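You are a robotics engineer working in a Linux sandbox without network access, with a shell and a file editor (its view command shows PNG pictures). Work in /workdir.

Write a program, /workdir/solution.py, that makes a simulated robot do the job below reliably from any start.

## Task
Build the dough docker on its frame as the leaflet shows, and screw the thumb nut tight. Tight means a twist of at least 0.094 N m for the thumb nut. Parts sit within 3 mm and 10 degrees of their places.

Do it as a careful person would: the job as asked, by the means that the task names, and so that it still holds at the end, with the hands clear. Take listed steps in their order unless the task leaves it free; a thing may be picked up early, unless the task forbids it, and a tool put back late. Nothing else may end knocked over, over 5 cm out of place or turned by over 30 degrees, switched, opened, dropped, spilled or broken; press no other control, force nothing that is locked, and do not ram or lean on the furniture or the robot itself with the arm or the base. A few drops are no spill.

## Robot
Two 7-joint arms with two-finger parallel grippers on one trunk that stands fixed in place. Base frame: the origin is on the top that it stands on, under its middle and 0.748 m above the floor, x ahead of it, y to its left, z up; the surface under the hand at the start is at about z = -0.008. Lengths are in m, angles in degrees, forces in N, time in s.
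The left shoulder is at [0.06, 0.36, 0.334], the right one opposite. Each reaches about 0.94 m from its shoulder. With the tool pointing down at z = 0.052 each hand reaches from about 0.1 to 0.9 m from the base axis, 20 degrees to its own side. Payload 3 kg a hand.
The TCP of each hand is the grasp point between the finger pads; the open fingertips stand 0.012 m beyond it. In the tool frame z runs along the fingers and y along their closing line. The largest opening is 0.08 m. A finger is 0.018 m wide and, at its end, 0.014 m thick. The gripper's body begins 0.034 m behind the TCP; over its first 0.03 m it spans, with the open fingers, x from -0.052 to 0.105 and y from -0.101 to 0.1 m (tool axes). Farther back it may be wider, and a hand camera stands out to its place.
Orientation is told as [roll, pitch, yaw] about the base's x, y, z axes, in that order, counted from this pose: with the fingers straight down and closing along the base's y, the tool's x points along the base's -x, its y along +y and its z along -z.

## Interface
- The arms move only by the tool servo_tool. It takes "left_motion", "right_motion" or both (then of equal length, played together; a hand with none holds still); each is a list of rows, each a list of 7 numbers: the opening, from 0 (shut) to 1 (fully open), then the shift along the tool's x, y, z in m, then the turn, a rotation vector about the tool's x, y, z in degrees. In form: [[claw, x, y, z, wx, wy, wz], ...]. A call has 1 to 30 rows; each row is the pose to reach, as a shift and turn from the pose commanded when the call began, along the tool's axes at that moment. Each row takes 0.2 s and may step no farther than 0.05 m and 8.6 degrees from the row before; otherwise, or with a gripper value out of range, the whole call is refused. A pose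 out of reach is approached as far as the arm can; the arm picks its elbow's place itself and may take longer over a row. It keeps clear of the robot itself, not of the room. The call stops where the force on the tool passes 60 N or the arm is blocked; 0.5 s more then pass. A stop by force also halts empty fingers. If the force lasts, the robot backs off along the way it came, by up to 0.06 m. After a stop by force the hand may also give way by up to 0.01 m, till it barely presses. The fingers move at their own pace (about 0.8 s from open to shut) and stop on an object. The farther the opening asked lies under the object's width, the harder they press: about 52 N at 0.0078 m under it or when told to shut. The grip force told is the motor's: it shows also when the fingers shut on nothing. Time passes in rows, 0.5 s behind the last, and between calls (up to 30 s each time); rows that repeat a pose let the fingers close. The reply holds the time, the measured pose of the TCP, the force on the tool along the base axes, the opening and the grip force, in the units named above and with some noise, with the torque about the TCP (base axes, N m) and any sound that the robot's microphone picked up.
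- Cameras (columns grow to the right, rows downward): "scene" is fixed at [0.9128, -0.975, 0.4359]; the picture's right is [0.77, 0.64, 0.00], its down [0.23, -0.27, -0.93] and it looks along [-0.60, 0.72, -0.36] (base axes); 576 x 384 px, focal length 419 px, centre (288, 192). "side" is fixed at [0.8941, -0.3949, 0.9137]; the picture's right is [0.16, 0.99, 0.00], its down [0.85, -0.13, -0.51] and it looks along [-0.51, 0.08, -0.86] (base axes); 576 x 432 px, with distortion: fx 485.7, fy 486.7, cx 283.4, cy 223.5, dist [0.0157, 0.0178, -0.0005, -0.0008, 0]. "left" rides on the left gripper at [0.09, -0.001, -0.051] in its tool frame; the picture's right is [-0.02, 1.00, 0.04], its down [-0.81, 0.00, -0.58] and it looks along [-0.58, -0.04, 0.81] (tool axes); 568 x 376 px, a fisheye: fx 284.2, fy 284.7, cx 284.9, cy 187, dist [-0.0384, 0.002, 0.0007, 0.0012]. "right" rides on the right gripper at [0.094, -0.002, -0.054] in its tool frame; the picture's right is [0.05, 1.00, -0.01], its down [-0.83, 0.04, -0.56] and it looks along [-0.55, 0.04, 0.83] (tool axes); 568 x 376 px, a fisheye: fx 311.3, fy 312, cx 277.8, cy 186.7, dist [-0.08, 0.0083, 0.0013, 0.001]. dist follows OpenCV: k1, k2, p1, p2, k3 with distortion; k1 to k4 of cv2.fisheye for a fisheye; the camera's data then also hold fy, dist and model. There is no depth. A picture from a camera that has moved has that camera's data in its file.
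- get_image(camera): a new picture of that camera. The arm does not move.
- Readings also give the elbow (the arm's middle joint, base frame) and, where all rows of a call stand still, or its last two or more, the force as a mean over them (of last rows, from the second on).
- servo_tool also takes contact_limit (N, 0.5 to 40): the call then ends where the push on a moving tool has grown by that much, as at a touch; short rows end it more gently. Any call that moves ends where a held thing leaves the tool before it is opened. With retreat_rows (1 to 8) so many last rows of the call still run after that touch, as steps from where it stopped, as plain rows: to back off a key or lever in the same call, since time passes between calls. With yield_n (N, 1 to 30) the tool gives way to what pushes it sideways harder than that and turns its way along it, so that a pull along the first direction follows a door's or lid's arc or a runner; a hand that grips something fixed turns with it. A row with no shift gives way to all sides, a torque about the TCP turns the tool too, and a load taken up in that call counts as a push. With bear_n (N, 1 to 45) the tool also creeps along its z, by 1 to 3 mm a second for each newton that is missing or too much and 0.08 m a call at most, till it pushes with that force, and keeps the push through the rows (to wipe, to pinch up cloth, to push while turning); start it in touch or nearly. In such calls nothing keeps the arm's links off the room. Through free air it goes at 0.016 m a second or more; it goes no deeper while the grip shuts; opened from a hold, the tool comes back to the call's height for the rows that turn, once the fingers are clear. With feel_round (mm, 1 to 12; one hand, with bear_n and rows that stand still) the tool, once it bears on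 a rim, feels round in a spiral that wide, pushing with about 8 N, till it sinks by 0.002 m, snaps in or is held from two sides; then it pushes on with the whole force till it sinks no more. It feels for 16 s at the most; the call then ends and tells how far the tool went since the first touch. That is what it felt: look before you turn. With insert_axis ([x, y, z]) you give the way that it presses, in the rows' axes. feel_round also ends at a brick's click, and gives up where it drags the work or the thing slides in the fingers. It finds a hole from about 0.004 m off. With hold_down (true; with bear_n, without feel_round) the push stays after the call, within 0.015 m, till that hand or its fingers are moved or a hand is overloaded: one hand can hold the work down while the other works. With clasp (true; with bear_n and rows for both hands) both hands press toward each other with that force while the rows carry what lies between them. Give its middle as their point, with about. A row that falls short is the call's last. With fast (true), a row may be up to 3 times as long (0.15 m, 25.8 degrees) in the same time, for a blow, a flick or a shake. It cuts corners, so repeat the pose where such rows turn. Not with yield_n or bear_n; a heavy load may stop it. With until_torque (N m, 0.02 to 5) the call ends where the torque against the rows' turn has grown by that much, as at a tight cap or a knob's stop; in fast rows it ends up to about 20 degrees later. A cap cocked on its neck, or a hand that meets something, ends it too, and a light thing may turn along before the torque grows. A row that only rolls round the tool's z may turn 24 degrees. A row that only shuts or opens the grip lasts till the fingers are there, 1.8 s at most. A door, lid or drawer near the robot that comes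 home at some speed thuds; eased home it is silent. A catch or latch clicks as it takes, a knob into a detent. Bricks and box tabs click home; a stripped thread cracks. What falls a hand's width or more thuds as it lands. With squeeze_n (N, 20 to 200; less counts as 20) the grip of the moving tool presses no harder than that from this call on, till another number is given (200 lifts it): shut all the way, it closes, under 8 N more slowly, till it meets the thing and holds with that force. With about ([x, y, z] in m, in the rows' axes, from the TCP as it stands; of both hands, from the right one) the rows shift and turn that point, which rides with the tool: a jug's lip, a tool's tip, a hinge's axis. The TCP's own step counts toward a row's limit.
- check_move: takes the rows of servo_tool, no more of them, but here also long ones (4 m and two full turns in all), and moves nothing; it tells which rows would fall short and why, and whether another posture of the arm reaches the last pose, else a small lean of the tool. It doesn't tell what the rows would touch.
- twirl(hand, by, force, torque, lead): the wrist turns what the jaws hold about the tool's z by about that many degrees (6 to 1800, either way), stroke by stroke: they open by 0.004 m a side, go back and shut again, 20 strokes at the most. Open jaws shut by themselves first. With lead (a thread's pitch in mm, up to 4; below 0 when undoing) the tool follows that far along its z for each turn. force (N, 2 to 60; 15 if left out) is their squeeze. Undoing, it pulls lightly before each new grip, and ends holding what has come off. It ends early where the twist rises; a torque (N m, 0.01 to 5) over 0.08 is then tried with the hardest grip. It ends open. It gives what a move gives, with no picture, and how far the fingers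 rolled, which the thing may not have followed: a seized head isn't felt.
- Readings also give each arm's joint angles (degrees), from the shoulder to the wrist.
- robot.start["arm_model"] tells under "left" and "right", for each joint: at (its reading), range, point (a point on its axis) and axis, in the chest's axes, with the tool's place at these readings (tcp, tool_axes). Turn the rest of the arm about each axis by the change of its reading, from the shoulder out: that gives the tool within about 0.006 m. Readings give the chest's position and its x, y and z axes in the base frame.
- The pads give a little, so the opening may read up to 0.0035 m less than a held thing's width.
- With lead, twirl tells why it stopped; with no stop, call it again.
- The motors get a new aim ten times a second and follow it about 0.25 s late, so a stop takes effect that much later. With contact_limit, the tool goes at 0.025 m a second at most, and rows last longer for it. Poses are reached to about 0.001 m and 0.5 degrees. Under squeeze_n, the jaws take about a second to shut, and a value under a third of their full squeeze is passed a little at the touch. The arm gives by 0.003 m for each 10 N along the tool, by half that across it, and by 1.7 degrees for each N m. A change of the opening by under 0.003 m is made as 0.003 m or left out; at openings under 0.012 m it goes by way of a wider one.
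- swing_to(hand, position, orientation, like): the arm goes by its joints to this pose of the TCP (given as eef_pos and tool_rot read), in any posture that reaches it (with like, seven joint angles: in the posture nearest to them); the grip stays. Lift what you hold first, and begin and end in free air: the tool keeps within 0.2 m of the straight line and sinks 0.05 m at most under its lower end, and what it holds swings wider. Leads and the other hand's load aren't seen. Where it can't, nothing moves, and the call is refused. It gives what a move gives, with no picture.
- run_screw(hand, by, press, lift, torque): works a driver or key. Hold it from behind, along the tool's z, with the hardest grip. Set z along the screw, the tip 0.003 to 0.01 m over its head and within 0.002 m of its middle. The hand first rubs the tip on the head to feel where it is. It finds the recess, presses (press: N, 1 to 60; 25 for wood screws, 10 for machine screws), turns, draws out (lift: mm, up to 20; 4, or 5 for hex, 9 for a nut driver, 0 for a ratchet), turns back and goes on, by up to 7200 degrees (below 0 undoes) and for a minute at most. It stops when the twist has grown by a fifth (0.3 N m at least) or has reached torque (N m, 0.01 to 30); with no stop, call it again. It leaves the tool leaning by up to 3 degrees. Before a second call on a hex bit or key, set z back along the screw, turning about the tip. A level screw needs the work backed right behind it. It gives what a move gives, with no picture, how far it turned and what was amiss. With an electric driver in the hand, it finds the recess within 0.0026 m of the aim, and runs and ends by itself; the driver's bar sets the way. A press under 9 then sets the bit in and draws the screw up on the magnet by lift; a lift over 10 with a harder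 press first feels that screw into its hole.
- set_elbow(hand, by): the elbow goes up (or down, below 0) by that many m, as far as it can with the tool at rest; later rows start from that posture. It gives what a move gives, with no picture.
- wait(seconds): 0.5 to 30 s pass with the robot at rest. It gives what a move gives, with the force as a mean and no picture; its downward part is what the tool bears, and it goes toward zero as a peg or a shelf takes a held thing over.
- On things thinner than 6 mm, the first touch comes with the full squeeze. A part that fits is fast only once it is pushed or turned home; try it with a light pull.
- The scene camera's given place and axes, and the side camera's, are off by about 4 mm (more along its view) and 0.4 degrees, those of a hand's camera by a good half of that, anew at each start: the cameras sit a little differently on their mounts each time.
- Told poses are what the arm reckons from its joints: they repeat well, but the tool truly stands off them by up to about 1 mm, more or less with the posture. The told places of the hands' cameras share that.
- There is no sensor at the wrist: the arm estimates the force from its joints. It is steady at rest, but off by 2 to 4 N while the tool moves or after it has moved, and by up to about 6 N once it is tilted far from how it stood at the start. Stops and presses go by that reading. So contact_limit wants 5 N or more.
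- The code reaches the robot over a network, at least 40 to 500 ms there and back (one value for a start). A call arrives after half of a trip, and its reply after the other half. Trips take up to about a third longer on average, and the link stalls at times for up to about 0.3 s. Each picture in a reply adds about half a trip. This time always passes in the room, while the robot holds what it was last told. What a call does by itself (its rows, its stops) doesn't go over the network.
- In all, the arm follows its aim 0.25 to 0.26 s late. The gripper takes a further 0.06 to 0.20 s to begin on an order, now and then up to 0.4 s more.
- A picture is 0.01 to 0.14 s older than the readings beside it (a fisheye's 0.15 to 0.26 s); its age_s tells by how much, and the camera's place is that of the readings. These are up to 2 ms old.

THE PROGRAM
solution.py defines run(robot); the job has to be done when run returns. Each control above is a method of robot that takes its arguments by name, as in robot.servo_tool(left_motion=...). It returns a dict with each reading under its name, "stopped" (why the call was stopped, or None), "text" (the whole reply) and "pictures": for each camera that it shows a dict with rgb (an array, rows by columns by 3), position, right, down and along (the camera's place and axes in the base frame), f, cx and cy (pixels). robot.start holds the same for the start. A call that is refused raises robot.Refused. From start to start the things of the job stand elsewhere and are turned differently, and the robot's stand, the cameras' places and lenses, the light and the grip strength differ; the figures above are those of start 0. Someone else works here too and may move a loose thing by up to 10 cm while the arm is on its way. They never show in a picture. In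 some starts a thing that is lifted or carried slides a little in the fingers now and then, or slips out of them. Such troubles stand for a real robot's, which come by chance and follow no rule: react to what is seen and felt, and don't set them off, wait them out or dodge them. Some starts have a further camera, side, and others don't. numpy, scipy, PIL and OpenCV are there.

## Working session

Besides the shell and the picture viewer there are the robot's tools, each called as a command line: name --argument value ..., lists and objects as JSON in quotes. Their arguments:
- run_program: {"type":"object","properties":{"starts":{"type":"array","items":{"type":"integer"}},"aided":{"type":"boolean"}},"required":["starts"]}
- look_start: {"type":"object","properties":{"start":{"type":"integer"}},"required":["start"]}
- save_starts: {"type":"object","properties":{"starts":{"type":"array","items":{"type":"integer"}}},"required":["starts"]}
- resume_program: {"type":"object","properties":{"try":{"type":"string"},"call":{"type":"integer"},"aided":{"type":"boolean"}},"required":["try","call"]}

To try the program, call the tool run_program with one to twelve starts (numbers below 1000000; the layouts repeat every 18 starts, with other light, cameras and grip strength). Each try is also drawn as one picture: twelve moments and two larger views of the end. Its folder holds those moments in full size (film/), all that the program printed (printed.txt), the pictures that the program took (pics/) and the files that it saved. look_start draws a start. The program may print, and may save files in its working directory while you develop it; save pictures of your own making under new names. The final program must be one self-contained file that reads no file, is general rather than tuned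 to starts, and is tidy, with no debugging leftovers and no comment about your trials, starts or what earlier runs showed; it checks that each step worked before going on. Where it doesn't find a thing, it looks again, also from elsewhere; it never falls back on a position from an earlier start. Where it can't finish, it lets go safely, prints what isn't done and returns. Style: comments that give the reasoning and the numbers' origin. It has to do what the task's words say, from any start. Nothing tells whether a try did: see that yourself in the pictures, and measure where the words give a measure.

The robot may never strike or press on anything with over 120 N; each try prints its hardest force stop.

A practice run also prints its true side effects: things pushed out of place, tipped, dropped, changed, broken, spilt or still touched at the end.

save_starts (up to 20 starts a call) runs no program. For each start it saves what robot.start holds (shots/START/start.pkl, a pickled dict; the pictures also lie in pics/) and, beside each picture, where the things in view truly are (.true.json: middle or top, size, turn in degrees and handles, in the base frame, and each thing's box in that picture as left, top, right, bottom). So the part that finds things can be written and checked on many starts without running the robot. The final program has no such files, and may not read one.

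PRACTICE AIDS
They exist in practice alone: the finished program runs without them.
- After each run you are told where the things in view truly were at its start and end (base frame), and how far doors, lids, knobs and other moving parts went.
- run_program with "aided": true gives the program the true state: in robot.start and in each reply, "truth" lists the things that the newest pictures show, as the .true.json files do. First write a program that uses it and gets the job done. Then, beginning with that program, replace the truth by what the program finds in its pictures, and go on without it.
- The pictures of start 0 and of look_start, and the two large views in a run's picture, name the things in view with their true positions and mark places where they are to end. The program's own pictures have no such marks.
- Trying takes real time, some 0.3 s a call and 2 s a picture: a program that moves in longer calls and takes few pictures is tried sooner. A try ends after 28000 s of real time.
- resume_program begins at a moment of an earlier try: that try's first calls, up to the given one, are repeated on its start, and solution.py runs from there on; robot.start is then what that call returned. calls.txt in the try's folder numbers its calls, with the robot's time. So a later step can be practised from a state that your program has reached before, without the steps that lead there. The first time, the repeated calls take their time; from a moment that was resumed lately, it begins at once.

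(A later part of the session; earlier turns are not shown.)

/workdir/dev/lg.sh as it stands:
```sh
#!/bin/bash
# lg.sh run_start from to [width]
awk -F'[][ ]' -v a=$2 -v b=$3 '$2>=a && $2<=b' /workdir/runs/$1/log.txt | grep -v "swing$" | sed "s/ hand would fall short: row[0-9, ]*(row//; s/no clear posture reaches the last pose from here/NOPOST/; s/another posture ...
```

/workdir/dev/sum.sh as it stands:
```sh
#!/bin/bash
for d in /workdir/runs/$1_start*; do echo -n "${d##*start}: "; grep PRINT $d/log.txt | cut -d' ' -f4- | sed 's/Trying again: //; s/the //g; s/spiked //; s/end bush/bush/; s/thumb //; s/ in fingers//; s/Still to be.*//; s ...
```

run_program --starts '[131,134,138,160,153,162,164,165,168,175,179,172]' --aided true

```text
start 131: the program ran to its end; ended at 1132 s after 664 calls; force stops 0; side effects: none; picture: runs/030_start131/film.png
truly, at the start (base frame, m): end bush middle [0.223, 0.008, -0.004], turned 17.0 degrees; spiked disc middle [0.586, 0.461, -0.002], turned 179.0 degrees; spacer middle [0.337, 0.251, -0.003], turned 37.0 degrees; spiked disc middle [0.487, 0.392, -0.002], turned 94.0 degrees; spacer middle [0.307, 0.035, -0.003], turned 119.0 degrees; spiked disc middle [0.38, 0.358, -0.002], turned -55.0 degrees; spacer middle [0.436, 0.175, -0.003], turned 90.0 degrees; spiked disc middle [0.457, 0.08, -0.002], turned 161.0 degrees; spacer middle [0.217, 0.289, -0.003], turned 33.0 degrees; spiked disc middle [0.469, 0.491, -0.002], turned -88.0 degrees; spacer middle [0.288, 0.346, -0.003], turned -145.0 degrees; spiked disc middle [0.186, 0.169, -0.002], turned 21.0 degrees; end bush middle [0.485, 0.183, -0.004], turned 92.0 degrees; thumb nut middle [0.388, 0.046, 0.003], turned -55.0 degrees;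 leaflet middle [0.565, -0.042, 0.128], turned -131.0 degrees; docker frame middle [0.321, 0.148, 0.091], turned -133.0 degrees
truly, at the end (base frame, m): end bush middle [0.223, 0.008, -0.004], turned 17.0 degrees; spiked disc middle [0.586, 0.461, -0.002], turned 179.0 degrees; spacer middle [0.318, 0.237, -0.003], turned 46.0 degrees; spiked disc middle [0.388, 0.222, 0.085], turned 75.0 degrees; spacer middle [0.388, 0.222, 0.118], turned -69.0 degrees; spiked disc middle [0.389, 0.222, 0.042], turned -12.0 degrees; spacer middle [0.388, 0.221, 0.074], turned 169.0 degrees; spiked disc middle [0.389, 0.222, 0.063], turned 138.0 degrees; spacer middle [0.388, 0.222, 0.096], turned -129.0 degrees; spiked disc middle [0.387, 0.223, 0.129], turned -103.0 degrees; spacer middle [0.388, 0.221, 0.052], turned -166.0 degrees; spiked disc middle [0.388, 0.222, 0.107], turned 107.0 degrees; end bush middle [0.389, 0.221, 0.032], turned 123.0 degrees; thumb nut middle [0.388, 0.046, 0.003], turned -55.0 degrees
Not done: no spacer was found that a hand can pick up. Still to be fitted: spacer, spiked disc, end bush, thumb nut.

start 134: the program ran to its end; ended at 1108 s after 636 calls; force stops 0; side effects: pricker disc on the floor; picture: runs/030_start134/film.png
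truly, at the start (base frame, m): end bush middle [0.432, 0.37, 0.001], turned -96.0 degrees; spiked disc middle [0.765, 0.302, 0.003], turned 68.0 degrees; spacer middle [0.209, 0.026, 0.002], turned 125.0 degrees; spiked disc middle [0.657, 0.245, 0.003], turned -48.0 degrees; spacer middle [0.577, 0.323, 0.002], turned 161.0 degrees; spiked disc middle [0.467, 0.054, 0.003], turned 168.0 degrees; spacer middle [0.314, 0.017, 0.002], turned -97.0 degrees; spiked disc middle [0.184, 0.178, 0.003], turned 65.0 degrees; spacer middle [0.018, 0.144, 0.002], turned 124.0 degrees; spiked disc middle [0.409, 0.004, 0.003], turned 139.0 degrees; spacer middle [0.332, -0.035, 0.002], turned 68.0 degrees; spiked disc middle [0.466, 0.45, 0.003], turned 38.0 degrees; end bush middle [0.263, 0.038, 0.001], turned -10.0 degrees; thumb nut middle [0.378, 0.263, 0.008], turned -163.0 degrees; leaflet middle [0.632, -0.068, 0.131], turned -139.0 degrees; docker frame middle [0.363, 0.125, 0.086], turned -141.0 degrees
truly, at the end (base frame, m): end bush middle [0.433, 0.181, 0.033], turned -107.0 degrees; spiked disc middle [-0.267, 1.394, -0.718], turned 110.0 degrees; spacer middle [0.434, 0.18, 0.109], turned 152.0 degrees; spiked disc middle [0.434, 0.181, 0.061], turned -52.0 degrees; spacer middle [0.434, 0.181, 0.051], turned 157.0 degrees; spiked disc middle [0.435, 0.18, 0.08], turned 158.0 degrees; spacer middle [0.434, 0.181, 0.071], turned 73.0 degrees; spiked disc middle [0.434, 0.18, 0.1], turned 68.0 degrees; spacer middle [0.435, 0.18, 0.129], turned 106.0 degrees; spiked disc middle [0.434, 0.181, 0.042], turned -112.0 degrees; spacer middle [0.434, 0.18, 0.09], turned 114.0 degrees; spiked disc middle [0.435, 0.18, 0.119], turned 39.0 degrees; end bush middle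 [0.263, 0.038, 0.001], turned -10.0 degrees; thumb nut middle [0.378, 0.263, 0.008], turned -163.0 degrees
Not done: no spiked disc was found that a hand can pick up. Still to be fitted: spiked disc, end bush, thumb nut.

start 138: the program ran to its end; ended at 1164 s after 587 calls; force stops 0; side effects: none; picture: runs/030_start138/film.png
truly, at the start (base frame, m): end bush middle [0.253, -0.247, 0.001], turned 1.0 degrees; spiked disc middle [0.139, 0.0, 0.003], turned 120.0 degrees; spacer middle [0.558, -0.48, 0.002], turned 31.0 degrees; spiked disc middle [0.052, -0.204, 0.003], turned 55.0 degrees; spacer middle [0.535, -0.359, 0.002], turned 104.0 degrees; spiked disc middle [0.633, -0.473, 0.003], turned -177.0 degrees; spacer middle [0.474, -0.108, 0.002], turned 155.0 degrees; spiked disc middle [0.495, -0.241, 0.003], turned 13.0 degrees; spacer middle [0.416, -0.077, 0.002], turned -113.0 degrees; spiked disc middle [0.281, -0.343, 0.003], turned -21.0 degrees; spacer middle [0.318, -0.163, 0.002], turned -150.0 degrees; spiked disc middle [0.659, -0.38, 0.003], turned 71.0 degrees; end bush middle [0.2, -0.075, 0.001], turned 147.0 degrees; thumb nut middle [0.425, -0.181, 0.008], turned -86.0 degrees; leaflet middle [0.627, -0.02, 0.123], turned -49.0 degrees; docker frame middle [0.416, -0.311, 0.089], turned -50.0 degrees
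truly, at the end (base frame, m): end bush middle [0.355, -0.238, 0.034], turned -44.0 degrees; spiked disc middle [0.356, -0.238, 0.103], turned 100.0 degrees; spacer middle [0.356, -0.237, 0.133], turned 17.0 degrees; spiked disc middle [0.356, -0.238, 0.083], turned 71.0 degrees; spacer middle [0.357, -0.237, 0.113], turned 0.0 degrees; spiked disc middle [0.357, -0.237, 0.143], turned -170.0 degrees; spacer middle [0.356, -0.237, 0.093], turned 155.0 degrees; spiked disc middle [0.356, -0.238, 0.063], turned 10.0 degrees; spacer middle [0.356, -0.238, 0.073], turned -111.0 degrees; spiked disc middle [0.356, -0.238, 0.043], turned 97.0 degrees; spacer middle [0.356, -0.238, 0.053], turned 105.0 degrees; spiked disc middle [0.357, -0.237, 0.123], turned 69.0 degrees; end bush middle [0.357, -0.237, 0.153], turned 148.0 degrees; thumb nut middle [0.357, -0.237, 0.169], turned -170.0 degrees
Done: all parts are on the axle, and the thumb nut is tight.

start 160: the program ran to its end; ended at 1228 s after 628 calls; force stops 0; side effects: none; picture: runs/030_start160/film.png
truly, at the start (base frame, m): end bush middle [0.476, -0.444, -0.003], turned -35.0 degrees; spiked disc middle [0.067, -0.174, -0.001], turned 65.0 degrees; spacer middle [0.324, -0.459, -0.002], turned -139.0 degrees; spiked disc middle [0.334, 0.135, -0.001], turned -145.0 degrees; spacer middle [0.342, -0.495, -0.002], turned 33.0 degrees; spiked disc middle [0.232, -0.285, -0.001], turned 49.0 degrees; spacer middle [0.47, -0.153, -0.002], turned 106.0 degrees; spiked disc middle [0.169, -0.179, -0.001], turned -94.0 degrees; spacer middle [0.231, -0.178, -0.002], turned -126.0 degrees; spiked disc middle [0.307, -0.295, -0.001], turned -91.0 degrees; spacer middle [0.338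, -0.39, -0.002], turned -110.0 degrees; spiked disc middle [0.06, 0.083, -0.001], turned -114.0 degrees; end bush middle [0.385, -0.065, -0.003], turned -46.0 degrees; thumb nut middle [0.534, -0.207, 0.004], turned 48.0 degrees; docker frame middle [0.401, -0.23, 0.083], turned -47.0 degrees; leaflet middle [0.616, -0.033, 0.117], turned -51.0 degrees
truly, at the end (base frame, m): end bush middle [0.341, -0.16, 0.145], turned -35.0 degrees; spiked disc middle [0.341, -0.161, 0.097], turned 103.0 degrees; spacer middle [0.341, -0.16, 0.106], turned -139.0 degrees; spiked disc middle [0.341, -0.161, 0.116], turned -167.0 degrees; spacer middle [0.341, -0.16, 0.126], turned 34.0 degrees; spiked disc middle [0.339, -0.161, 0.038], turned 103.0 degrees; spacer middle [0.34, -0.161, 0.067], turned 136.0 degrees; spiked disc middle [0.34, -0.162, 0.058], turned -77.0 degrees; spacer middle [0.34, -0.161, 0.048], turned 173.0 degrees; spiked disc middle [0.34, -0.161, 0.077], turned -168.0 degrees; spacer middle [0.34, -0.161, 0.087], turned -156.0 degrees; spiked disc middle [0.341, -0.16, 0.136], turned -47.0 degrees; end bush middle [0.339, -0.162, 0.029], turned -2.0 degrees; thumb nut middle [0.341, -0.16, 0.161], turned 30.0 degrees
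Done: all parts are on the axle, and the thumb nut is tight.

start 153: the program ran to its end; ended at 943 s after 551 calls; force stops 0; side effects: none; picture: runs/030_start153/film.png
truly, at the start (base frame, m): end bush middle [0.575, -0.257, -0.005], turned -153.0 degrees; spiked disc middle [0.284, -0.108, -0.004], turned -93.0 degrees; spacer middle [0.696, -0.343, -0.004], turned 91.0 degrees; spiked disc middle [0.189, 0.024, -0.004], turned 55.0 degrees; spacer middle [0.649, -0.41, -0.004], turned 37.0 degrees; spiked disc middle [0.402, -0.112, -0.004], turned -105.0 degrees; spacer middle [0.418, -0.296, -0.004], turned 48.0 degrees; spiked disc middle [0.409, 0.031, -0.004], turned 70.0 degrees; spacer middle [0.495, -0.097, -0.004], turned 50.0 degrees; spiked disc middle [0.691, -0.56, -0.004], turned -148.0 degrees; spacer middle [0.564, -0.143, -0.004], turned 77.0 degrees; spiked disc middle [0.285, -0.284, -0.004], turned -151.0 degrees; end bush middle [0.651, -0.343, -0.005], turned -26.0 degrees; thumb nut middle [0.457, -0.408, 0.001], turned -63.0 degrees; docker frame middle [0.5, -0.294, 0.084], turned -49.0 degrees; leaflet middle [0.738, -0.058, 0.129], turned -47.0 degrees
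truly, at the end (base frame, m): end bush middle [0.437, -0.223, 0.149], turned 73.0 degrees; spiked disc middle [0.438, -0.223, 0.078], turned -109.0 degrees; spacer middle [0.437, -0.223, 0.129], turned 106.0 degrees; spiked disc middle [0.437, -0.223, 0.119], turned 42.0 degrees; spacer middle [0.437, -0.222, 0.109], turned 67.0 degrees; spiked disc middle [0.438, -0.222, 0.037], turned -166.0 degrees; spacer middle [0.438, -0.222, 0.048], turned 80.0 degrees; spiked disc middle [0.437, -0.223, 0.099], turned 72.0 degrees; spacer middle [0.437, -0.223, 0.068], turned 65.0 degrees; spiked disc middle [0.437, -0.223, 0.14], turned -108.0 degrees; spacer middle [0.437, -0.223, 0.088], turned 78.0 degrees; spiked disc middle [0.438, -0.222, 0.058], turned -17.0 degrees; end bush middle [0.438, -0.222, 0.028], turned -117.0 degrees; thumb nut middle [0.436, -0.223, 0.166], turned -134.0 degrees
Done: all parts are on the axle, and the thumb nut is tight.

start 162: the program ran to its end; ended at 994 s after 569 calls; force stops 0; side effects: none; picture: runs/030_start162/film.png
truly, at the start (base frame, m): end bush middle [0.317, -0.448, -0.004], turned 95.0 degrees; spiked disc middle [0.587, -0.561, -0.003], turned 28.0 degrees; spacer middle [0.435, -0.219, -0.003], turned 34.0 degrees; spiked disc middle [0.279, 0.019, -0.003], turned -107.0 degrees; spacer middle [0.056, -0.202, -0.003], turned -129.0 degrees; spiked disc middle [0.154, 0.028, -0.003], turned -106.0 degrees; spacer middle [0.375, -0.415, -0.003], turned 46.0 degrees; spiked disc middle [0.546, -0.235, -0.003], turned -8.0 degrees; spacer middle [0.329, -0.361, -0.003], turned -158.0 degrees; spiked disc middle [0.364, -0.137, -0.003], turned 54.0 degrees; spacer middle [0.665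, -0.52, -0.003], turned -127.0 degrees; spiked disc middle [0.281, -0.126, -0.003], turned -72.0 degrees; end bush middle [0.379, -0.311, -0.004], turned -104.0 degrees; thumb nut middle [0.217, -0.211, 0.002], turned -175.0 degrees; docker frame middle [0.438, -0.287, 0.083], turned -43.0 degrees; leaflet middle [0.687, -0.055, 0.125], turned -40.0 degrees
truly, at the end (base frame, m): end bush middle [0.37, -0.223, 0.146], turned 154.0 degrees; spiked disc middle [0.37, -0.223, 0.137], turned 47.0 degrees; spacer middle [0.37, -0.223, 0.067], turned 139.0 degrees; spiked disc middle [0.37, -0.223, 0.097], turned -103.0 degrees; spacer middle [0.37, -0.223, 0.107], turned -117.0 degrees; spiked disc middle [0.37, -0.223, 0.117], turned -163.0 degrees; spacer middle [0.37, -0.223, 0.087], turned 45.0 degrees; spiked disc middle [0.37, -0.223, 0.077], turned -133.0 degrees; spacer middle [0.37, -0.223, 0.047], turned 171.0 degrees; spiked disc middle [0.37, -0.223, 0.037], turned -12.0 degrees; spacer middle [0.37, -0.223, 0.127], turned -127.0 degrees; spiked disc middle [0.37, -0.223, 0.057], turned -104.0 degrees; end bush middle [0.37, -0.223, 0.028], turned -104.0 degrees; thumb nut middle [0.37, -0.223, 0.163], turned 172.0 degrees
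Done: all parts are on the axle, and the thumb nut is tight.

start 164: the program ran to its end; ended at 1123 s after 778 calls; force stops 0; side effects: none; picture: runs/030_start164/film.png
truly, at the start (base frame, m): end bush middle [0.329, -0.065, 0.001], turned -99.0 degrees; spiked disc middle [0.273, -0.19, 0.002], turned -95.0 degrees; spacer middle [0.455, -0.154, 0.002], turned 7.0 degrees; spiked disc middle [0.441, 0.189, 0.002], turned -125.0 degrees; spacer middle [0.494, -0.43, 0.002], turned -27.0 degrees; spiked disc middle [0.118, -0.063, 0.002], turned -19.0 degrees; spacer middle [0.333, -0.488, 0.002], turned -8.0 degrees; spiked disc middle [0.451, -0.035, 0.002], turned -46.0 degrees; spacer middle [0.259, -0.269, 0.002], turned 104.0 degrees; spiked disc middle [0.533, -0.264, 0.002], turned -22.0 degrees; spacer middle [0.336, -0.436, 0.002], turned 48.0 degrees; spiked disc middle [0.265, -0.445, 0.002], turned 90.0 degrees; end bush middle [0.564, -0.155, 0.001], turned -12.0 degrees; thumb nut middle [0.517, 0.078, 0.007], turned 137.0 degrees; docker frame middle [0.399, -0.259, 0.088], turned -86.0 degrees; leaflet middle [0.715, -0.21, 0.124], turned -81.0 degrees
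truly, at the end (base frame, m): end bush middle [0.393, -0.165, 0.033], turned 20.0 degrees; spiked disc middle [0.394, -0.164, 0.062], turned 32.0 degrees; spacer middle [0.394, -0.164, 0.052], turned -160.0 degrees; spiked disc middle [0.441, 0.189, 0.002], turned -125.0 degrees; spacer middle [0.394, -0.164, 0.092], turned 41.0 degrees; spiked disc middle [0.394, -0.165, 0.102], turned 36.0 degrees; spacer middle [0.395, -0.164, 0.112], turned 8.0 degrees; spiked disc middle [0.393, -0.165, 0.042], turned -28.0 degrees; spacer middle [0.394, -0.164, 0.072], turned 149.0 degrees; spiked disc middle [0.394, -0.164, 0.082], turned 5.0 degrees; spacer middle [0.433, -0.458, 0.006], turned -135.0 degrees; spiked disc middle [0.395, -0.164, 0.122], turned 155.0 degrees; end bush middle [0.564, -0.155, 0.001], turned -12.0 degrees; thumb nut middle [0.517, 0.078, 0.007], turned 137.0 degrees
Not done: no spacer was found that a hand can pick up. Still to be fitted: spacer, spiked disc, end bush, thumb nut.

start 165: the program ran to its end; ended at 1571 s after 711 calls; force stops 0; side effects: none; picture: runs/030_start165/film.png
truly, at the start (base frame, m): end bush middle [0.218, 0.135, -0.001], turned 149.0 degrees; spiked disc middle [0.645, 0.457, 0.0], turned -118.0 degrees; spacer middle [0.367, 0.244, 0.0], turned -59.0 degrees; spiked disc middle [0.683, 0.282, 0.0], turned 159.0 degrees; spacer middle [0.373, 0.058, 0.0], turned 126.0 degrees; spiked disc middle [0.54, 0.26, 0.0], turned -165.0 degrees; spacer middle [0.408, 0.103, 0.0], turned 130.0 degrees; spiked disc middle [0.58, 0.178, 0.0], turned -57.0 degrees; spacer middle [0.299, 0.224, 0.0], turned -132.0 degrees; spiked disc middle [0.333, 0.323, 0.0], turned -47.0 degrees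; spacer middle [0.109, 0.135, 0.0], turned -137.0 degrees; spiked disc middle [0.431, 0.426, 0.0], turned -50.0 degrees; end bush middle [0.275, 0.01, -0.001], turned 23.0 degrees; thumb nut middle [0.182, 0.186, 0.006], turned 114.0 degrees; leaflet middle [0.61, -0.101, 0.118], turned -141.0 degrees; docker frame middle [0.362, 0.139, 0.088], turned -138.0 degrees
truly, at the end (base frame, m): end bush middle [0.435, 0.203, 0.032], turned 152.0 degrees; spiked disc middle [0.435, 0.202, 0.123], turned -138.0 degrees; spacer middle [0.435, 0.202, 0.113], turned -86.0 degrees; spiked disc middle [0.435, 0.202, 0.082], turned -108.0 degrees; spacer middle [0.435, 0.202, 0.093], turned -83.0 degrees; spiked disc middle [0.435, 0.202, 0.062], turned 133.0 degrees; spacer middle [0.435, 0.203, 0.052], turned -88.0 degrees; spiked disc middle [0.434, 0.202, 0.042], turned -49.0 degrees; spacer middle [0.435, 0.203, 0.072], turned -132.0 degrees; spiked disc middle [0.436, 0.202, 0.144], turned -108.0 degrees; spacer middle [0.436, 0.202, 0.133], turned -153.0 degrees; spiked disc middle [0.435, 0.202, 0.103], turned -47.0 degrees; end bush middle [0.436, 0.202, 0.153], turned 115.0 degrees; thumb nut middle [0.435, 0.202, 0.17], turned 124.0 degrees
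Done: all parts are on the axle, and the thumb nut is tight.

start 168: the program ran to its end; ended at 1135 s after 569 calls; force stops 0; side effects: none; picture: runs/030_start168/film.png
truly, at the start (base frame, m): end bush middle [0.383, -0.454, -0.002], turned 99.0 degrees; spiked disc middle [0.174, 0.102, -0.001], turned 66.0 degrees; spacer middle [0.312, -0.329, -0.001], turned 130.0 degrees; spiked disc middle [0.315, -0.08, -0.001], turned -141.0 degrees; spacer middle [0.461, -0.086, -0.001], turned 135.0 degrees; spiked disc middle [0.143, -0.025, -0.001], turned -175.0 degrees; spacer middle [0.589, -0.328, -0.001], turned -135.0 degrees; spiked disc middle [0.255, -0.413, -0.001], turned -36.0 degrees; spacer middle [0.566, -0.192, -0.001], turned 76.0 degrees; spiked disc middle [0.24, -0.102, -0.001], turned 174.0 degrees; spacer middle [0.521, -0.167, -0.001], turned -31.0 degrees; spiked disc middle [0.189, -0.225, -0.001], turned -77.0 degrees; end bush middle [0.44, -0.198, -0.002], turned 1.0 degrees; thumb nut middle [0.585, -0.246, 0.005], turned -158.0 degrees; docker frame middle [0.399, -0.226, 0.09], turned -45.0 degrees; leaflet middle [0.658, -0.019, 0.127], turned -49.0 degrees
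truly, at the end (base frame, m): end bush middle [0.328, -0.156, 0.157], turned 100.0 degrees; spiked disc middle [0.328, -0.156, 0.148], turned 17.0 degrees; spacer middle [0.328, -0.156, 0.074], turned 118.0 degrees; spiked disc middle [0.328, -0.156, 0.042], turned -104.0 degrees; spacer middle [0.328, -0.156, 0.052], turned 157.0 degrees; spiked disc middle [0.328, -0.156, 0.105], turned 136.0 degrees; spacer middle [0.328, -0.156, 0.137], turned -88.0 degrees; spiked disc middle [0.328, -0.156, 0.126], turned -73.0 degrees; spacer middle [0.328, -0.156, 0.116], turned 90.0 degrees; spiked disc middle [0.328, -0.156, 0.063], turned 165.0 degrees; spacer middle [0.328, -0.155, 0.095], turned 55.0 degrees; spiked disc middle [0.328, -0.156, 0.084], turned -45.0 degrees; end bush middle [0.328, -0.156, 0.032], turned 107.0 degrees; thumb nut middle [0.328, -0.155, 0.175], turned -79.0 degrees
Done: all parts are on the axle, and the thumb nut is tight.

start 175: the program ran to its end; ended at 1248 s after 681 calls; force stops 0; side effects: none; picture: runs/030_start175/film.png
truly, at the start (base frame, m): end bush middle [0.499, -0.382, 0.003], turned -177.0 degrees; spiked disc middle [0.307, -0.081, 0.005], turned 27.0 degrees; spacer middle [0.234, -0.382, 0.004], turned -32.0 degrees; spiked disc middle [0.225, 0.014, 0.005], turned 107.0 degrees; spacer middle [0.506, -0.552, 0.004], turned 49.0 degrees; spiked disc middle [0.228, -0.247, 0.005], turned -104.0 degrees; spacer middle [0.271, -0.449, 0.004], turned -124.0 degrees; spiked disc middle [0.483, -0.002, 0.005], turned -79.0 degrees; spacer middle [0.491, -0.451, 0.004], turned 60.0 degrees; spiked disc middle [0.435, -0.2, 0.005], turned -51.0 degrees; spacer middle [0.348, -0.516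, 0.004], turned -15.0 degrees; spiked disc middle [0.42, -0.111, 0.005], turned -39.0 degrees; end bush middle [0.41, -0.41, 0.003], turned -150.0 degrees; thumb nut middle [0.451, -0.279, 0.01], turned 169.0 degrees; docker frame middle [0.353, -0.375, 0.095], turned -88.0 degrees; leaflet middle [0.68, -0.336, 0.124], turned -78.0 degrees
truly, at the end (base frame, m): end bush middle [0.351, -0.277, 0.038], turned -169.0 degrees; spiked disc middle [0.351, -0.278, 0.109], turned 33.0 degrees; spacer middle [0.351, -0.278, 0.141], turned 47.0 degrees; spiked disc middle [0.351, -0.278, 0.151], turned 32.0 degrees; spacer middle [0.351, -0.277, 0.12], turned 48.0 degrees; spiked disc middle [0.351, -0.277, 0.068], turned 95.0 degrees; spacer middle [0.351, -0.277, 0.057], turned -25.0 degrees; spiked disc middle [0.351, -0.278, 0.13], turned -87.0 degrees; spacer middle [0.351, -0.277, 0.078], turned 59.0 degrees; spiked disc middle [0.351, -0.278, 0.047], turned -87.0 degrees; spacer middle [0.351, -0.278, 0.099], turned -45.0 degrees; spiked disc middle [0.351, -0.277, 0.089], turned -58.0 degrees; end bush middle [0.351, -0.277, 0.161], turned 135.0 degrees; thumb nut middle [0.352, -0.278, 0.178], turned -75.0 degrees
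Done: all parts are on the axle, and the thumb nut is tight.

start 179: the program ran to its end; ended at 925 s after 608 calls; force stops 0; side effects: none; picture: runs/030_start179/film.png
truly, at the start (base frame, m): end bush middle [0.595, -0.143, -0.002], turned 83.0 degrees; spiked disc middle [0.217, 0.017, 0.0], turned -38.0 degrees; spacer middle [0.44, -0.44, -0.001], turned -106.0 degrees; spiked disc middle [0.351, -0.105, 0.0], turned 17.0 degrees; spacer middle [0.647, -0.39, -0.001], turned 107.0 degrees; spiked disc middle [0.146, -0.106, 0.0], turned 116.0 degrees; spacer middle [0.427, -0.137, -0.001], turned 108.0 degrees; spiked disc middle [0.462, -0.055, 0.0], turned 149.0 degrees; spacer middle [0.474, -0.401, -0.001], turned 38.0 degrees; spiked disc middle [0.317, -0.26, 0.0], turned -135.0 degrees; spacer middle [0.707, -0.296, -0.001], turned -99.0 degrees; spiked disc middle [0.194, -0.348, 0.0], turned -124.0 degrees; end bush middle [0.558, -0.324, -0.002], turned -132.0 degrees; thumb nut middle [0.563, -0.195, 0.005], turned -3.0 degrees; docker frame middle [0.463, -0.223, 0.09], turned -39.0 degrees; leaflet middle [0.664, 0.037, 0.119], turned -48.0 degrees
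truly, at the end (base frame, m): end bush middle [0.387, -0.162, 0.033], turned 129.0 degrees; spiked disc middle [0.386, -0.163, 0.105], turned -39.0 degrees; spacer middle [0.386, -0.163, 0.095], turned -107.0 degrees; spiked disc middle [0.387, -0.163, 0.042], turned 51.0 degrees; spacer middle [0.386, -0.164, 0.137], turned 107.0 degrees; spiked disc middle [0.386, -0.164, 0.126], turned 141.0 degrees; spacer middle [0.387, -0.163, 0.053], turned 108.0 degrees; spiked disc middle [0.386, -0.163, 0.084], turned 111.0 degrees; spacer middle [0.387, -0.162, 0.074], turned 38.0 degrees; spiked disc middle [0.387, -0.163, 0.063], turned -128.0 degrees; spacer middle [0.387, -0.163, 0.115], turned -98.0 degrees; spiked disc middle [0.194, -0.348, 0.0], turned -124.0 degrees; end bush middle [0.558, -0.324, -0.002], turned -132.0 degrees; thumb nut middle [0.563, -0.195, 0.005], turned -3.0 degrees
Not done: no spiked disc was found that a hand can pick up. Still to be fitted: spiked disc, end bush, thumb nut.

start 172: the program ran to its end; ended at 1301 s after 630 calls; force stops 0; side effects: none; picture: runs/030_start172/film.png
truly, at the start (base frame, m): end bush middle [0.631, -0.223, -0.005], turned -17.0 degrees; spiked disc middle [0.161, 0.105, -0.004], turned -129.0 degrees; spacer middle [0.423, -0.067, -0.004], turned -44.0 degrees; spiked disc middle [0.096, 0.172, -0.004], turned 131.0 degrees; spacer middle [0.349, -0.36, -0.004], turned -136.0 degrees; spiked disc middle [0.144, -0.01, -0.004], turned 174.0 degrees; spacer middle [0.348, 0.022, -0.004], turned -32.0 degrees; spiked disc middle [0.47, -0.128, -0.004], turned -13.0 degrees; spacer middle [0.388, 0.072, -0.004], turned 176.0 degrees; spiked disc middle [0.46, -0.018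, -0.004], turned 10.0 degrees; spacer middle [0.37, -0.274, -0.004], turned 176.0 degrees; spiked disc middle [0.302, -0.152, -0.004], turned 44.0 degrees; end bush middle [0.226, -0.09, -0.005], turned -70.0 degrees; thumb nut middle [0.453, -0.346, 0.001], turned -22.0 degrees; leaflet middle [0.632, 0.048, 0.115], turned -36.0 degrees; docker frame middle [0.347, -0.112, 0.08], turned -47.0 degrees
truly, at the end (base frame, m): end bush middle [0.286, -0.046, 0.142], turned -18.0 degrees; spiked disc middle [0.286, -0.046, 0.094], turned -165.0 degrees; spacer middle [0.286, -0.046, 0.064], turned -150.0 degrees; spiked disc middle [0.286, -0.046, 0.133], turned 15.0 degrees; spacer middle [0.286, -0.046, 0.123], turned -90.0 degrees; spiked disc middle [0.286, -0.046, 0.055], turned 165.0 degrees; spacer middle [0.286, -0.046, 0.045], turned -20.0 degrees; spiked disc middle [0.286, -0.046, 0.113], turned -105.0 degrees; spacer middle [0.286, -0.046, 0.084], turned -90.0 degrees; spiked disc middle [0.286, -0.046, 0.074], turned 46.0 degrees; spacer middle [0.286, -0.046, 0.103], turned 177.0 degrees; spiked disc middle [0.286, -0.046, 0.035], turned 104.0 degrees; end bush middle [0.286, -0.046, 0.026], turned -24.0 degrees; thumb nut middle [0.286, -0.046, 0.158], turned 46.0 degrees
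Done: all parts are on the axle, and the thumb nut is tight.
```

```bash
cd /workdir/dev; ./sum.sh 030; grep -n "PRINT\|reach\|ADD" ../runs/030_start131/log.txt | cut -c1-150 | tail -50
```

```text
131: 1 Not done: no spacer was found that a hand can pick up. 1 fingers did not close on spacer as they should. 7 no hand can get at spacer. 26
134: 1 Not done: no disc was found that a hand can pick up. 1 disc has slid. 1 disc slipped out of fingers. 1 fingers did not close on disc as they should. 6
138: 1 DONE 1 spacer did not go onto axle. 7
153: 1 DONE 1 bush was not seen clearly. 2 disc is no longer where it was. 1 spacer is no longer where it was. 3
160: 1 DONE 1 fingers did not get down beside disc. 1 nut was not seen clearly. 13
162: 1 DONE 1 bush is no longer where it was. 1 fingers did not close on bush as they should. 6
164: 1 Not done: no spacer was found that a hand can pick up. 1 disc has slid. 1 disc slipped out of fingers. 1 fingers did not close on spacer as they should. 1 right hand did not get through. 1 spacer has slid. 2 spacer slipped out of fingers. 7 spacer was not seen clearly. 13
165: 1 DONE 1 bush has slid. 1 disc has slid. 2 disc slipped out of fingers. 1 fingers did not get down beside disc. 1 fingers did not get down beside spacer. 15
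168: 1 DONE 1 spacer is no longer where it was. 8
172: 1 DONE 1 bush has slid. 7
175: 1 DONE 1 bush has slid. 2 disc has slid. 1 disc is no longer where it was. 1 disc slipped out of fingers. 1 fingers did not close on bush as they should. 1 no hand can get at spacer. 18
179: 1 Not done: no disc was found that a hand can pick up. 8 no hand can get at disc. 4
27:[69 161] PRINT Trying again: the fingers did not close on the spacer as they should.
30:[74 174] reach spacer left [434.  170.5   7.3] [-208.  -25.] aside 0 spare 8.5
32:[77 177] reach spacer left [435.2 176.    7.3] [-208.  -25.] aside 0 spare 10.5
35:[93 207] reach end bush left [486.8 181.3   6.6] [-58.  15.] aside 0 spare 14.6
37:[96 210] reach end bush left [483.5 183.7   6.6] [-58.  15.] aside 0 spare 11.4
40:[111 239] reach end bush left [620.2 294.1   4.6] [-73.   0.] aside 0 spare 11.3
49:[131 270] ADD 1 spiked disc
50:[134 275] reach spiked disc left [382.  358.9   5.7] [-73.  -7.] aside 0 spare 12.3
52:[137 278] reach spiked disc left [379.  358.2   5.7] [-85.2  -7. ] aside 0 spare 12.6
58:[150 300] reach spiked disc left [402.1 456.7   4.6] [-103.    0.] aside 0 spare 12.0
60:[153 302] reach spiked disc left [402.3 456.4   4.7] [-117.7    0. ] aside 0 spare 15.0
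71:[175 337] ADD 2 spacer
72:[178 343] reach spacer left [292.  353.3   7.1] [-43.  22.] aside 0 spare 15.0
74:[181 345] reach spacer left [287.2 345.4   7.1] [-28.  22.] aside 0 spare 15.0
77:[196 371] reach spacer left [378.4 519.7   4.6] [-28.   0.] aside 0 spare 15.0
85:[216 404] ADD 3 spiked disc
86:[219 408] reach spiked disc left [464.6  85.2   4.6] [-28.   0.] aside 0 spare 15.0
88:[222 411] reach spiked disc left [456.3  80.8   4.7] [-34.5   0. ] aside 0 spare 11.0
96:[241 441] ADD 4 spacer
97:[244 447] reach spacer left [572.1 245.9   4.6] [-58.   0.] aside 0 spare 9.6
99:[247 450] reach spacer left [578.6 250.9   4.7] [-58.   0.] aside 0 spare 15.0
106:[266 479] ADD 5 spiked disc
107:[269 484] reach spiked disc left [484.  398.2   4.6] [-58.   0.] aside 0 spare 14.8
109:[272 487] reach spiked disc left [486.4 392.    4.7] [-40.9   0. ] aside 0 spare 10.8
116:[291 517] ADD 6 spacer
117:[294 523] reach spacer left [216.  289.5   7.6] [-58.  36.] aside 0 spare 13.8
119:[311 556] reach spacer left [414.1 117.5   4.6] [-208.    0.] aside 0 spare 10.4
121:[314 559] reach spacer left [415.8 117.6   4.7] [-208.    0.] aside 0 spare 9.5
128:[334 592] ADD 7 spiked disc
135:[347 614] reach spiked disc right [188.  166.9   4.6] [2. 0.] aside 0 spare 11.9
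137:[350 617] reach spiked disc right [186.3 169.1   4.7] [6.4 0. ] aside 0 spare 10.9
145:[372 652] ADD 8 spacer
149:[383 672] reach spacer left [308.   34.3   7.5] [-73.  43.] aside 0 spare 7.7
151:[389 684] reach spacer left [305.9  35.9   7.3] [-223.  -25.] aside 0 spare 9.8
157:[405 718] reach spacer left [313.8 -35.9   4.6] [2. 0.] aside 0 spare 11.5
166:[427 752] ADD 9 spiked disc
168:[431 760] reach spiked disc left [468.1 492.6   4.6] [-58.   0.] aside 0 spare 15.0
170:[434 762] reach spiked disc left [467.6 491.5   4.7] [-42.6   0. ] aside 0 spare 15.0
177:[453 792] ADD 10 spacer
178:[453 792] PRINT Trying again: no hand can get at the spacer.
179:[453 792] PRINT Trying again: no hand can get at the spacer.
180:[453 792] PRINT Trying again: no hand can get at the spacer.
181:[453 792] PRINT Trying again: no hand can get at the spacer.
182:[453 792] PRINT Trying again: no hand can get at the spacer.
183:[453 792] PRINT Trying again: no hand can get at the spacer.
184:[453 792] PRINT Trying again: no hand can get at the spacer.
207:[571 991]   check left hand would fall short: row 8, 9 (row 8: the arm would meet the other arm; short by 0.111 m and 11.0 degrees; another postur
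208:[572 991]   check left hand would fall short: row 8, 9, 10 (row 8: the arm would meet the other arm; short by 0.011 m and 1.0 degrees; another pos
209:[573 991]   check left hand would fall short: row 8, 9, 10 (row 8: the arm would meet the other arm; short by 0.017 m and 2.0 degrees; another pos
224:[660 1122] PRINT Not done: no spacer was found that a hand can pick up. Still to be fitted: spacer, spiked disc, end bush, thumb nut.
```

```bash
cd /workdir/dev; ./lg.sh 030_start131 55 76 190; echo; ./lg.sh 030_start134 0 700 170 | grep -n -B8 -A3 "slipped\|has slid\|not close" | cut -c1-175 | head -70
```

```text
[57 122]   ELBOW left 0.259 [-53.9, -48.1, 102.3, 165.1, 88.5, 46.4, -68.9]
[57 122] reach spacer left [334.  250.4   4.6] [-35.5   0. ] aside 0 spare 0.3
[58 122] part [336.9 250.2  -8.7] k 1.072 share 0.89 spacer tf [0.1 0.8 0.7] tilt 0
[60 141]   ELBOW left 0.251 [-27.5, -62.0, 59.5, 165.9, 53.9, 69.5, -72.1]
[62 147]   ELBOW left 0.244 [-49.5, -43.7, 101.4, 166.8, 87.3, 42.7, -88.1]
[62 147] reach spacer left [316.9 237.7   4.7] [-58.   0.] aside 24 spare 1.5
[63 147] part [336.9 250.5  -8.7] k 1.072 share 0.86 spacer tf [0.1 0.5 0.7] tilt 0
[64 151]   ELBOW left 0.265 [-61.8, -48.4, 117.0, 162.2, 100.1, 42.5, -95.9]
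[65 153]   ELBOW left 0.27 [-63.8, -50.2, 119.9, 160.9, 102.9, 43.0, -97.2]
[66 158]   ELBOW left 0.27 [-63.8, -50.2, 120.0, 160.9, 102.9, 43.0, -97.2]
[67 158] held [318.6 235.6  -8.5] k 1.062 share 0.71 spacer tf [-0.6  1.4  0.5] tilt 0 exp [-0.1  0.  13.4] got [-3.3 -0.  13.4] rot [ 0.3 -1.2  0. ]
[68 160]   ELBOW left 0.27 [-63.8, -50.2, 120.0, 160.9, 102.9, 43.0, -97.2]
[69 161]   ELBOW left 0.239 [-49.6, -42.5, 101.4, 166.8, 86.6, 41.5, -87.9]
[69 161] PRINT Trying again: the fingers did not close on the spacer as they should.
[71 167]   ELBOW left 0.183 [-28.6, -40.8, 58.4, 157.6, 42.6, 55.0, -126.7]
[74 174] reach spacer left [434.  170.5   7.3] [-208.  -25.] aside 0 spare 8.5
[75 174] part [435.2 176.   -8.7] k 1.057 share 0.95 spacer tf [ 0.8 -1.   0.7] tilt 0

15-[78 157]   servo_tool {} [433.9 182.1 139.3] w 0.0359 heard: thud
16-[80 159] stacked [433.1 182.1  29. ] k 0.947 share 0.81 end bush tf [ 0.9 -0.1  0. ] tilt 0 dz -0.6 yaw -0.0
17-[80 159] ADD 1 spiked disc
18-[83 164]   swing BAD [19.9, 0.7, 17.2, 133.6, -0.4, 45.9, -59.0] [ 37.1   0.7   0.  133.6   0.   45.7 -59.4]
19-[84 166] reach spiked disc left [464.   54.7  11. ] [-96.4   0. ] aside 0 spare 12.4
20-[85 166] part [466.8  54.7  -2.4] k 0.942 share 0.77 spiked disc tf [ 0.2 -0.7 -0.6] tilt 0 dyaw 0.4
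21-[87 170] reach spiked disc left [466.8  54.7  11. ] [-87.4   0. ] aside 0 spare 9.9
22-[88 170] part [466.9  54.3  -2.4] k 0.942 share 0.75 spiked disc tf [ 0.1 -0.3 -0.6] tilt 0 dyaw 0.3
23:[93 182] PRINT Trying again: the fingers did not close on the spiked disc as they should.
24-[95 184] reach spiked disc left [408.1   4.   11. ] [-96.4   0. ] aside 0 spare 15.0
25-[96 184]   gone spiked disc [466.9  54.3]
26-[96 184] part [409.2   4.7  -2.4] k 0.945 share 0.74 spiked disc tf [-0.2 -0.7 -0.6] tilt 0 dyaw 0.4
--
93-[267 488] reach spiked disc left [183.7 178.6  13.5] [-54.9  22. ] aside 0 spare 15.0
94-[268 488] part [184.  178.7  -2.4] k 0.939 share 0.74 spiked disc tf [ 0.  -0.7 -0.6] tilt 0 dyaw -0.1
95-[282 516] reach spiked disc left [217.5 -28.3  11. ] [-66.4   0. ] aside 0 spare 15.0
96-[283 516] part [217.1 -28.   -2.4] k 0.946 share 0.74 spiked disc tf [-0.1  0.  -0.6] tilt 0 dyaw 0.5
97-[285 519] reach spiked disc left [217.1 -28.   11. ] [-81.5   0. ] aside 0 spare 15.0
98-[286 519] part [217.  -27.9  -2.4] k 0.945 share 0.73 spiked disc tf [ 0.  -0.1 -0.6] tilt 0 dyaw 0.5
99-[290 528] held [216.9 -27.8  -2.4] k 0.939 share 0.54 spiked disc tf [ 0.1 -0.2 -0.6] tilt 0 dyaw 0.5 exp [-0.  -0.  13.2] got [-0.   0.1 13.2] rot [ 0.3  1.4 -0.1]
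100-[297 539] held [464.9 198.  195.5] k 0.939 share 0.35 spiked disc tf [ 1.1 -3.  -4.5] tilt 4 dyaw -0.0 exp [-0.  -0.  13.2] got [ 2.7  0.2 13.2] rot [ 1.9  0.7 -0.3]
101:[297 539] PRINT Trying again: the spiked disc has slid in the fingers.
102-[307 557] reach spiked disc left [447.8 309.1  11. ] [-81.4   0. ] aside 0 spare 13.4
103-[308 557] part [448.  308.5  -2.4] k 0.942 share 0.76 spiked disc tf [ 0.  -0.5 -0.6] tilt 0 dyaw 0.5
104-[310 560] reach spiked disc left [448.  308.5  11. ] [-81.5   0. ] aside 0 spare 12.8
--
139-[420 761] stacked [434.  180.5 125.7] k 0.947 share 0.86 spacer tf [ 1.  -1.5 -1.7] tilt 1 dz -0.4 yaw 0.0
140-[420 761] ADD 11 spiked disc
141-[423 768] reach spiked disc left [767.2 302.9  11. ] [-66.4   0. ] aside 0 spare 15.0
142-[424 768] part [764.5 302.6  -2.4] k 0.945 share 0.74 spiked disc tf [ 0.5 -0.6 -0.6] tilt 0 dyaw 0.5
143-[426 771] reach spiked disc left [764.5 302.6  11. ] [-67.5   0. ] aside 0 spare 15.0
144-[427 771] part [764.5 302.6  -2.4] k 0.946 share 0.75 spiked disc tf [ 0.5 -0.6 -0.6] tilt 0 dyaw 0.4
145-[431 780] held [765.1 302.9  -2.6] k 0.941 share 0.57 spiked disc tf [-0.1 -0.9 -0.4] tilt 0 dyaw 0.4 exp [ 0.1 -0.  14.1] got [ 0.   0.1 14.1] rot [-0.1  1.2  0.2]
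146-[438 791]   servo_tool {} [400.5 167.6 207.6] w 0.037 heard: thud | stopped in row 3 (left hand): the held thing left the tool; the commanded pose is now the measured one
147:[438 791] PRINT Trying again: the spiked disc slipped out of the fingers.
148-[439 793]   servo_tool {} [400.5 167.6 207.5] w 0.0661 heard: thud, thud
149-[479 855]   ELBOW left 0.08 [51.1, -35.0, 23.1, 149.6, 14.5, 64.2, -85.1]
150-[531 940]   ELBOW left 0.238 [23.8, -58.9, -31.5, 106.4, -32.3, 124.0, 1.8]
```

```bash
cd /workdir/dev; cat t_d.py t_map.py state.py; cat rec.py
```

```text
from state import *; import sys
np.set_printoptions(precision=1)
b=state(sys.argv[1],int(sys.argv[2])); room=b.room; p=min(room.loose,key=lambda p:level_distance(p.place,[float(sys.argv[3]),float(sys.argv[4])])); print(p.place*1e3,p.spikes,p.failures); p.tried=[]
if len(sys.argv)>5: p.spikes=None
for a in b.arms:
    print(a.side,a.by_wall)
    for g in islice(best_grips(room,p,[(c,g) for pitch in LEANS for c,g in grip_choices(room,a,p,pitch)],-.02),4):
        a.opening=a.width=g.opening; w=np.linspace(g.pose,hover_over(g.pose),5); room.loose.remove(p); cl=clearance(room.obstacles(),a,w,g.opening)
        print(' ',g.pose[3:],round(g.opening*1e3),1e3*cl,nearest(room,a,w[cl.argmin()],g.opening),a.bends(w[:1])[0][0],next(routes(room,a,w[-1]),None) is not None); room.loose.append(p)
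from state import *; import sys
def draw(b,marks=(),f='../view/a.png'):
    room=b.room; pl=Plan((-.15,-.7),(.85,.7),.002); im=0; w=0
    for v in b.overview:
        c=[v.read(v.rgb[...,i].astype(np.float32),pl.points+room.table_z*UP) for i in (2,1,0)]; im=im+np.stack([x*s for x,s in c],-1); w=w+c[0][1]
    im=(im/np.maximum(w,1)[...,None]).astype(np.uint8).copy(); px=lambda p:(int((p[1]+.7)/.002),int((p[0]+.15)/.002))
    for p,r in zip(*room.obstacles()): cv2.circle(im,px(p),0,(0,0,255),-1)
    for P,c in marks:
        for p in P: cv2.circle(im,px(p),3,c,-1)
    cv2.imwrite(f,im[::-1,::-1])
if __name__=='__main__':
    b=state('022_start131',60); room=b.room; a=b.arms[1]
    p=min(room.loose,key=lambda p:level_distance(p.place,[.337,.251,0])); room.loose.remove(p)
    S=b.free_spots(a); up=[s for s in S if len(list(islice(b.plain_grips(b.arms[0],Part(SPACER,s),0),3)))==3]; me=[s for s in S if next(b.plain_grips(a,Part(SPACER,s),-7),None)]
    draw(b,[(S,(255,255,255)),(up,(0,255,0)),(me,(255,0,0))])
    for g in islice(best_grips(room,p,[(c,g) for pitch in LEANS for c,g in grip_choices(room,b.arms[0],p,pitch)]),5): print(g.pose[3:],g.opening*1e3,1e3*clearance(room.obstacles(p),g.arm,np.linspace(g.pose,hover_over(g.pose),5),g.opening))
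from rec import *; import io,sol,glob
class U(pickle.Unpickler):
    def persistent_load(s,p):
        if p[0]=='K': return [k for k in KINDS if k.name==p[1]][0]
        if p[0]=='C': return getattr(sol,p[1])
        return unpack(s.ov)
def state(run,call=10**9):
    S=pickle.load(open(glob.glob(f'/workdir/runs/{run}*/states.pkl')[0],'rb')); c=max(k for k in S if k!='overview' and k<=call)
    u=U(io.BytesIO(S[c])); u.ov=S['overview']; b=Builder.__new__(Builder); b.__dict__.update(u.load())
    for a in b.arms:
        if hasattr(a,"most_folded"): a.by_wall=a.most_folded<180
    return b
def nearest(room,arm,pose,opening):
    P,R=room.obstacles(); i=np.argsort(np.linalg.norm(P-pose[:3],axis=1)); 
    while len(i)>1:
        a,b=np.array_split(i,2); i=min((a,b),key=lambda j:clearance((P[j],R[j]),arm,pose[None],opening)[0])
    return P[i[0]]*1e3,R[i[0]]
from sol import *; import pickle
np.set_printoptions(precision=1, suppress=True, linewidth=200)
def unpack(a):
    if isinstance(a,list): return [unpack(b) for b in a]
    if isinstance(a,tuple) and isinstance(a[0],str):
        if a[0]=='VIEW':
            _,pic,tcp,tool,op,off,truth,call=a
            v=View(pic) if op is None else hand_view(pic,tcp,tool,op,off)
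            v.truth=truth; v.call=call; v.rgb=np.asarray(pic['rgb']); v.picture=pic; v.opening=op; v.offset=off; return v
        if a[0]=='KIND': return [k for k in KINDS if k.name==a[1]][0]
        cls=globals()[a[0]]; o=cls.__new__(cls); o.__dict__.update({k:unpack(v) for k,v in a[1].items()}); return o
    return a
def records(run,name=None):
    import glob
    f=open(glob.glob(f'/workdir/runs/{run}*/rec.pkl')[0],'rb')
    while f.peek(1):
        o=pickle.load(f)
        for r in o if isinstance(o,list) else [o]:
            if name in(None,r[0]): yield r[0],unpack(r[1]),unpack(r[2])
def thing(v,name,near=None):
    ts=[t for t in v.truth or [] if t['name']==name]
    return ts and (ts[0] if near is None else min(ts,key=lambda t:np.linalg.norm(np.array(t['centre'])-near)))
def crop(v,centre,half,zoom,edges=(),rot=True):
    u=v.project(centre); M=np.array([[zoom,0,(half-u[0])*zoom],[0,zoom,(half-u[1])*zoom]],float)
    im=cv2.warpAffine(v.rgb[:,:,::-1].copy(),M,(2*half*zoom,2*half*zoom),flags=cv2.INTER_CUBIC)
    for e,c in zip(edges,[(0,255,0),(0,0,255),(255,0,255)]):
        for p in v.project(e[:,0] if e.ndim==3 else e): cv2.circle(im,tuple(np.round(M@[*p,1]).astype(int)),1,c,-1)
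    return cv2.rotate(im,cv2.ROTATE_180) if rot else im
def posed(fit,fn,v): return fit.place+fit.scale*fn((v.position-fit.place)@fit.axes/fit.scale)@fit.axes.T
def true_frame(v):
    t=thing(v,'docker frame'); k=t['size'][0]/.2105
    return at_height(np.array(t['centre'])-heading(t['yaw'])*.0958*k,t['foot_top_z'][1]),k,t['yaw']
R14=['014_start%d'%s for s in(18,19,20,21,22,23,24,25,26,29,30,31)]
def views_of(run,last=10**9,first=1):
    from truth import runpics,load
    ps=runpics(run); d=load(int(run.split('start')[1]))[0]; out=[]
    for p in ps:
        n,cam=p['name'].split('_')
        if not first<=int(n)<=last: continue
        if cam in('left','right'):
            q=View(d['pictures'][cam]); v=View(p); T0=tool_axes(*d[cam+'_tool_rot'][::-1]); tool=v.axes.T@q.axes@T0; tcp=v.position-tool@((q.position-d[cam+'_eef_pos'])@T0)
            v=hand_view(p,tcp,tool,.08,np.zeros(3))
        else: v=View(p)
        v.rgb=p['rgb']; out.append(v)
    return out
```

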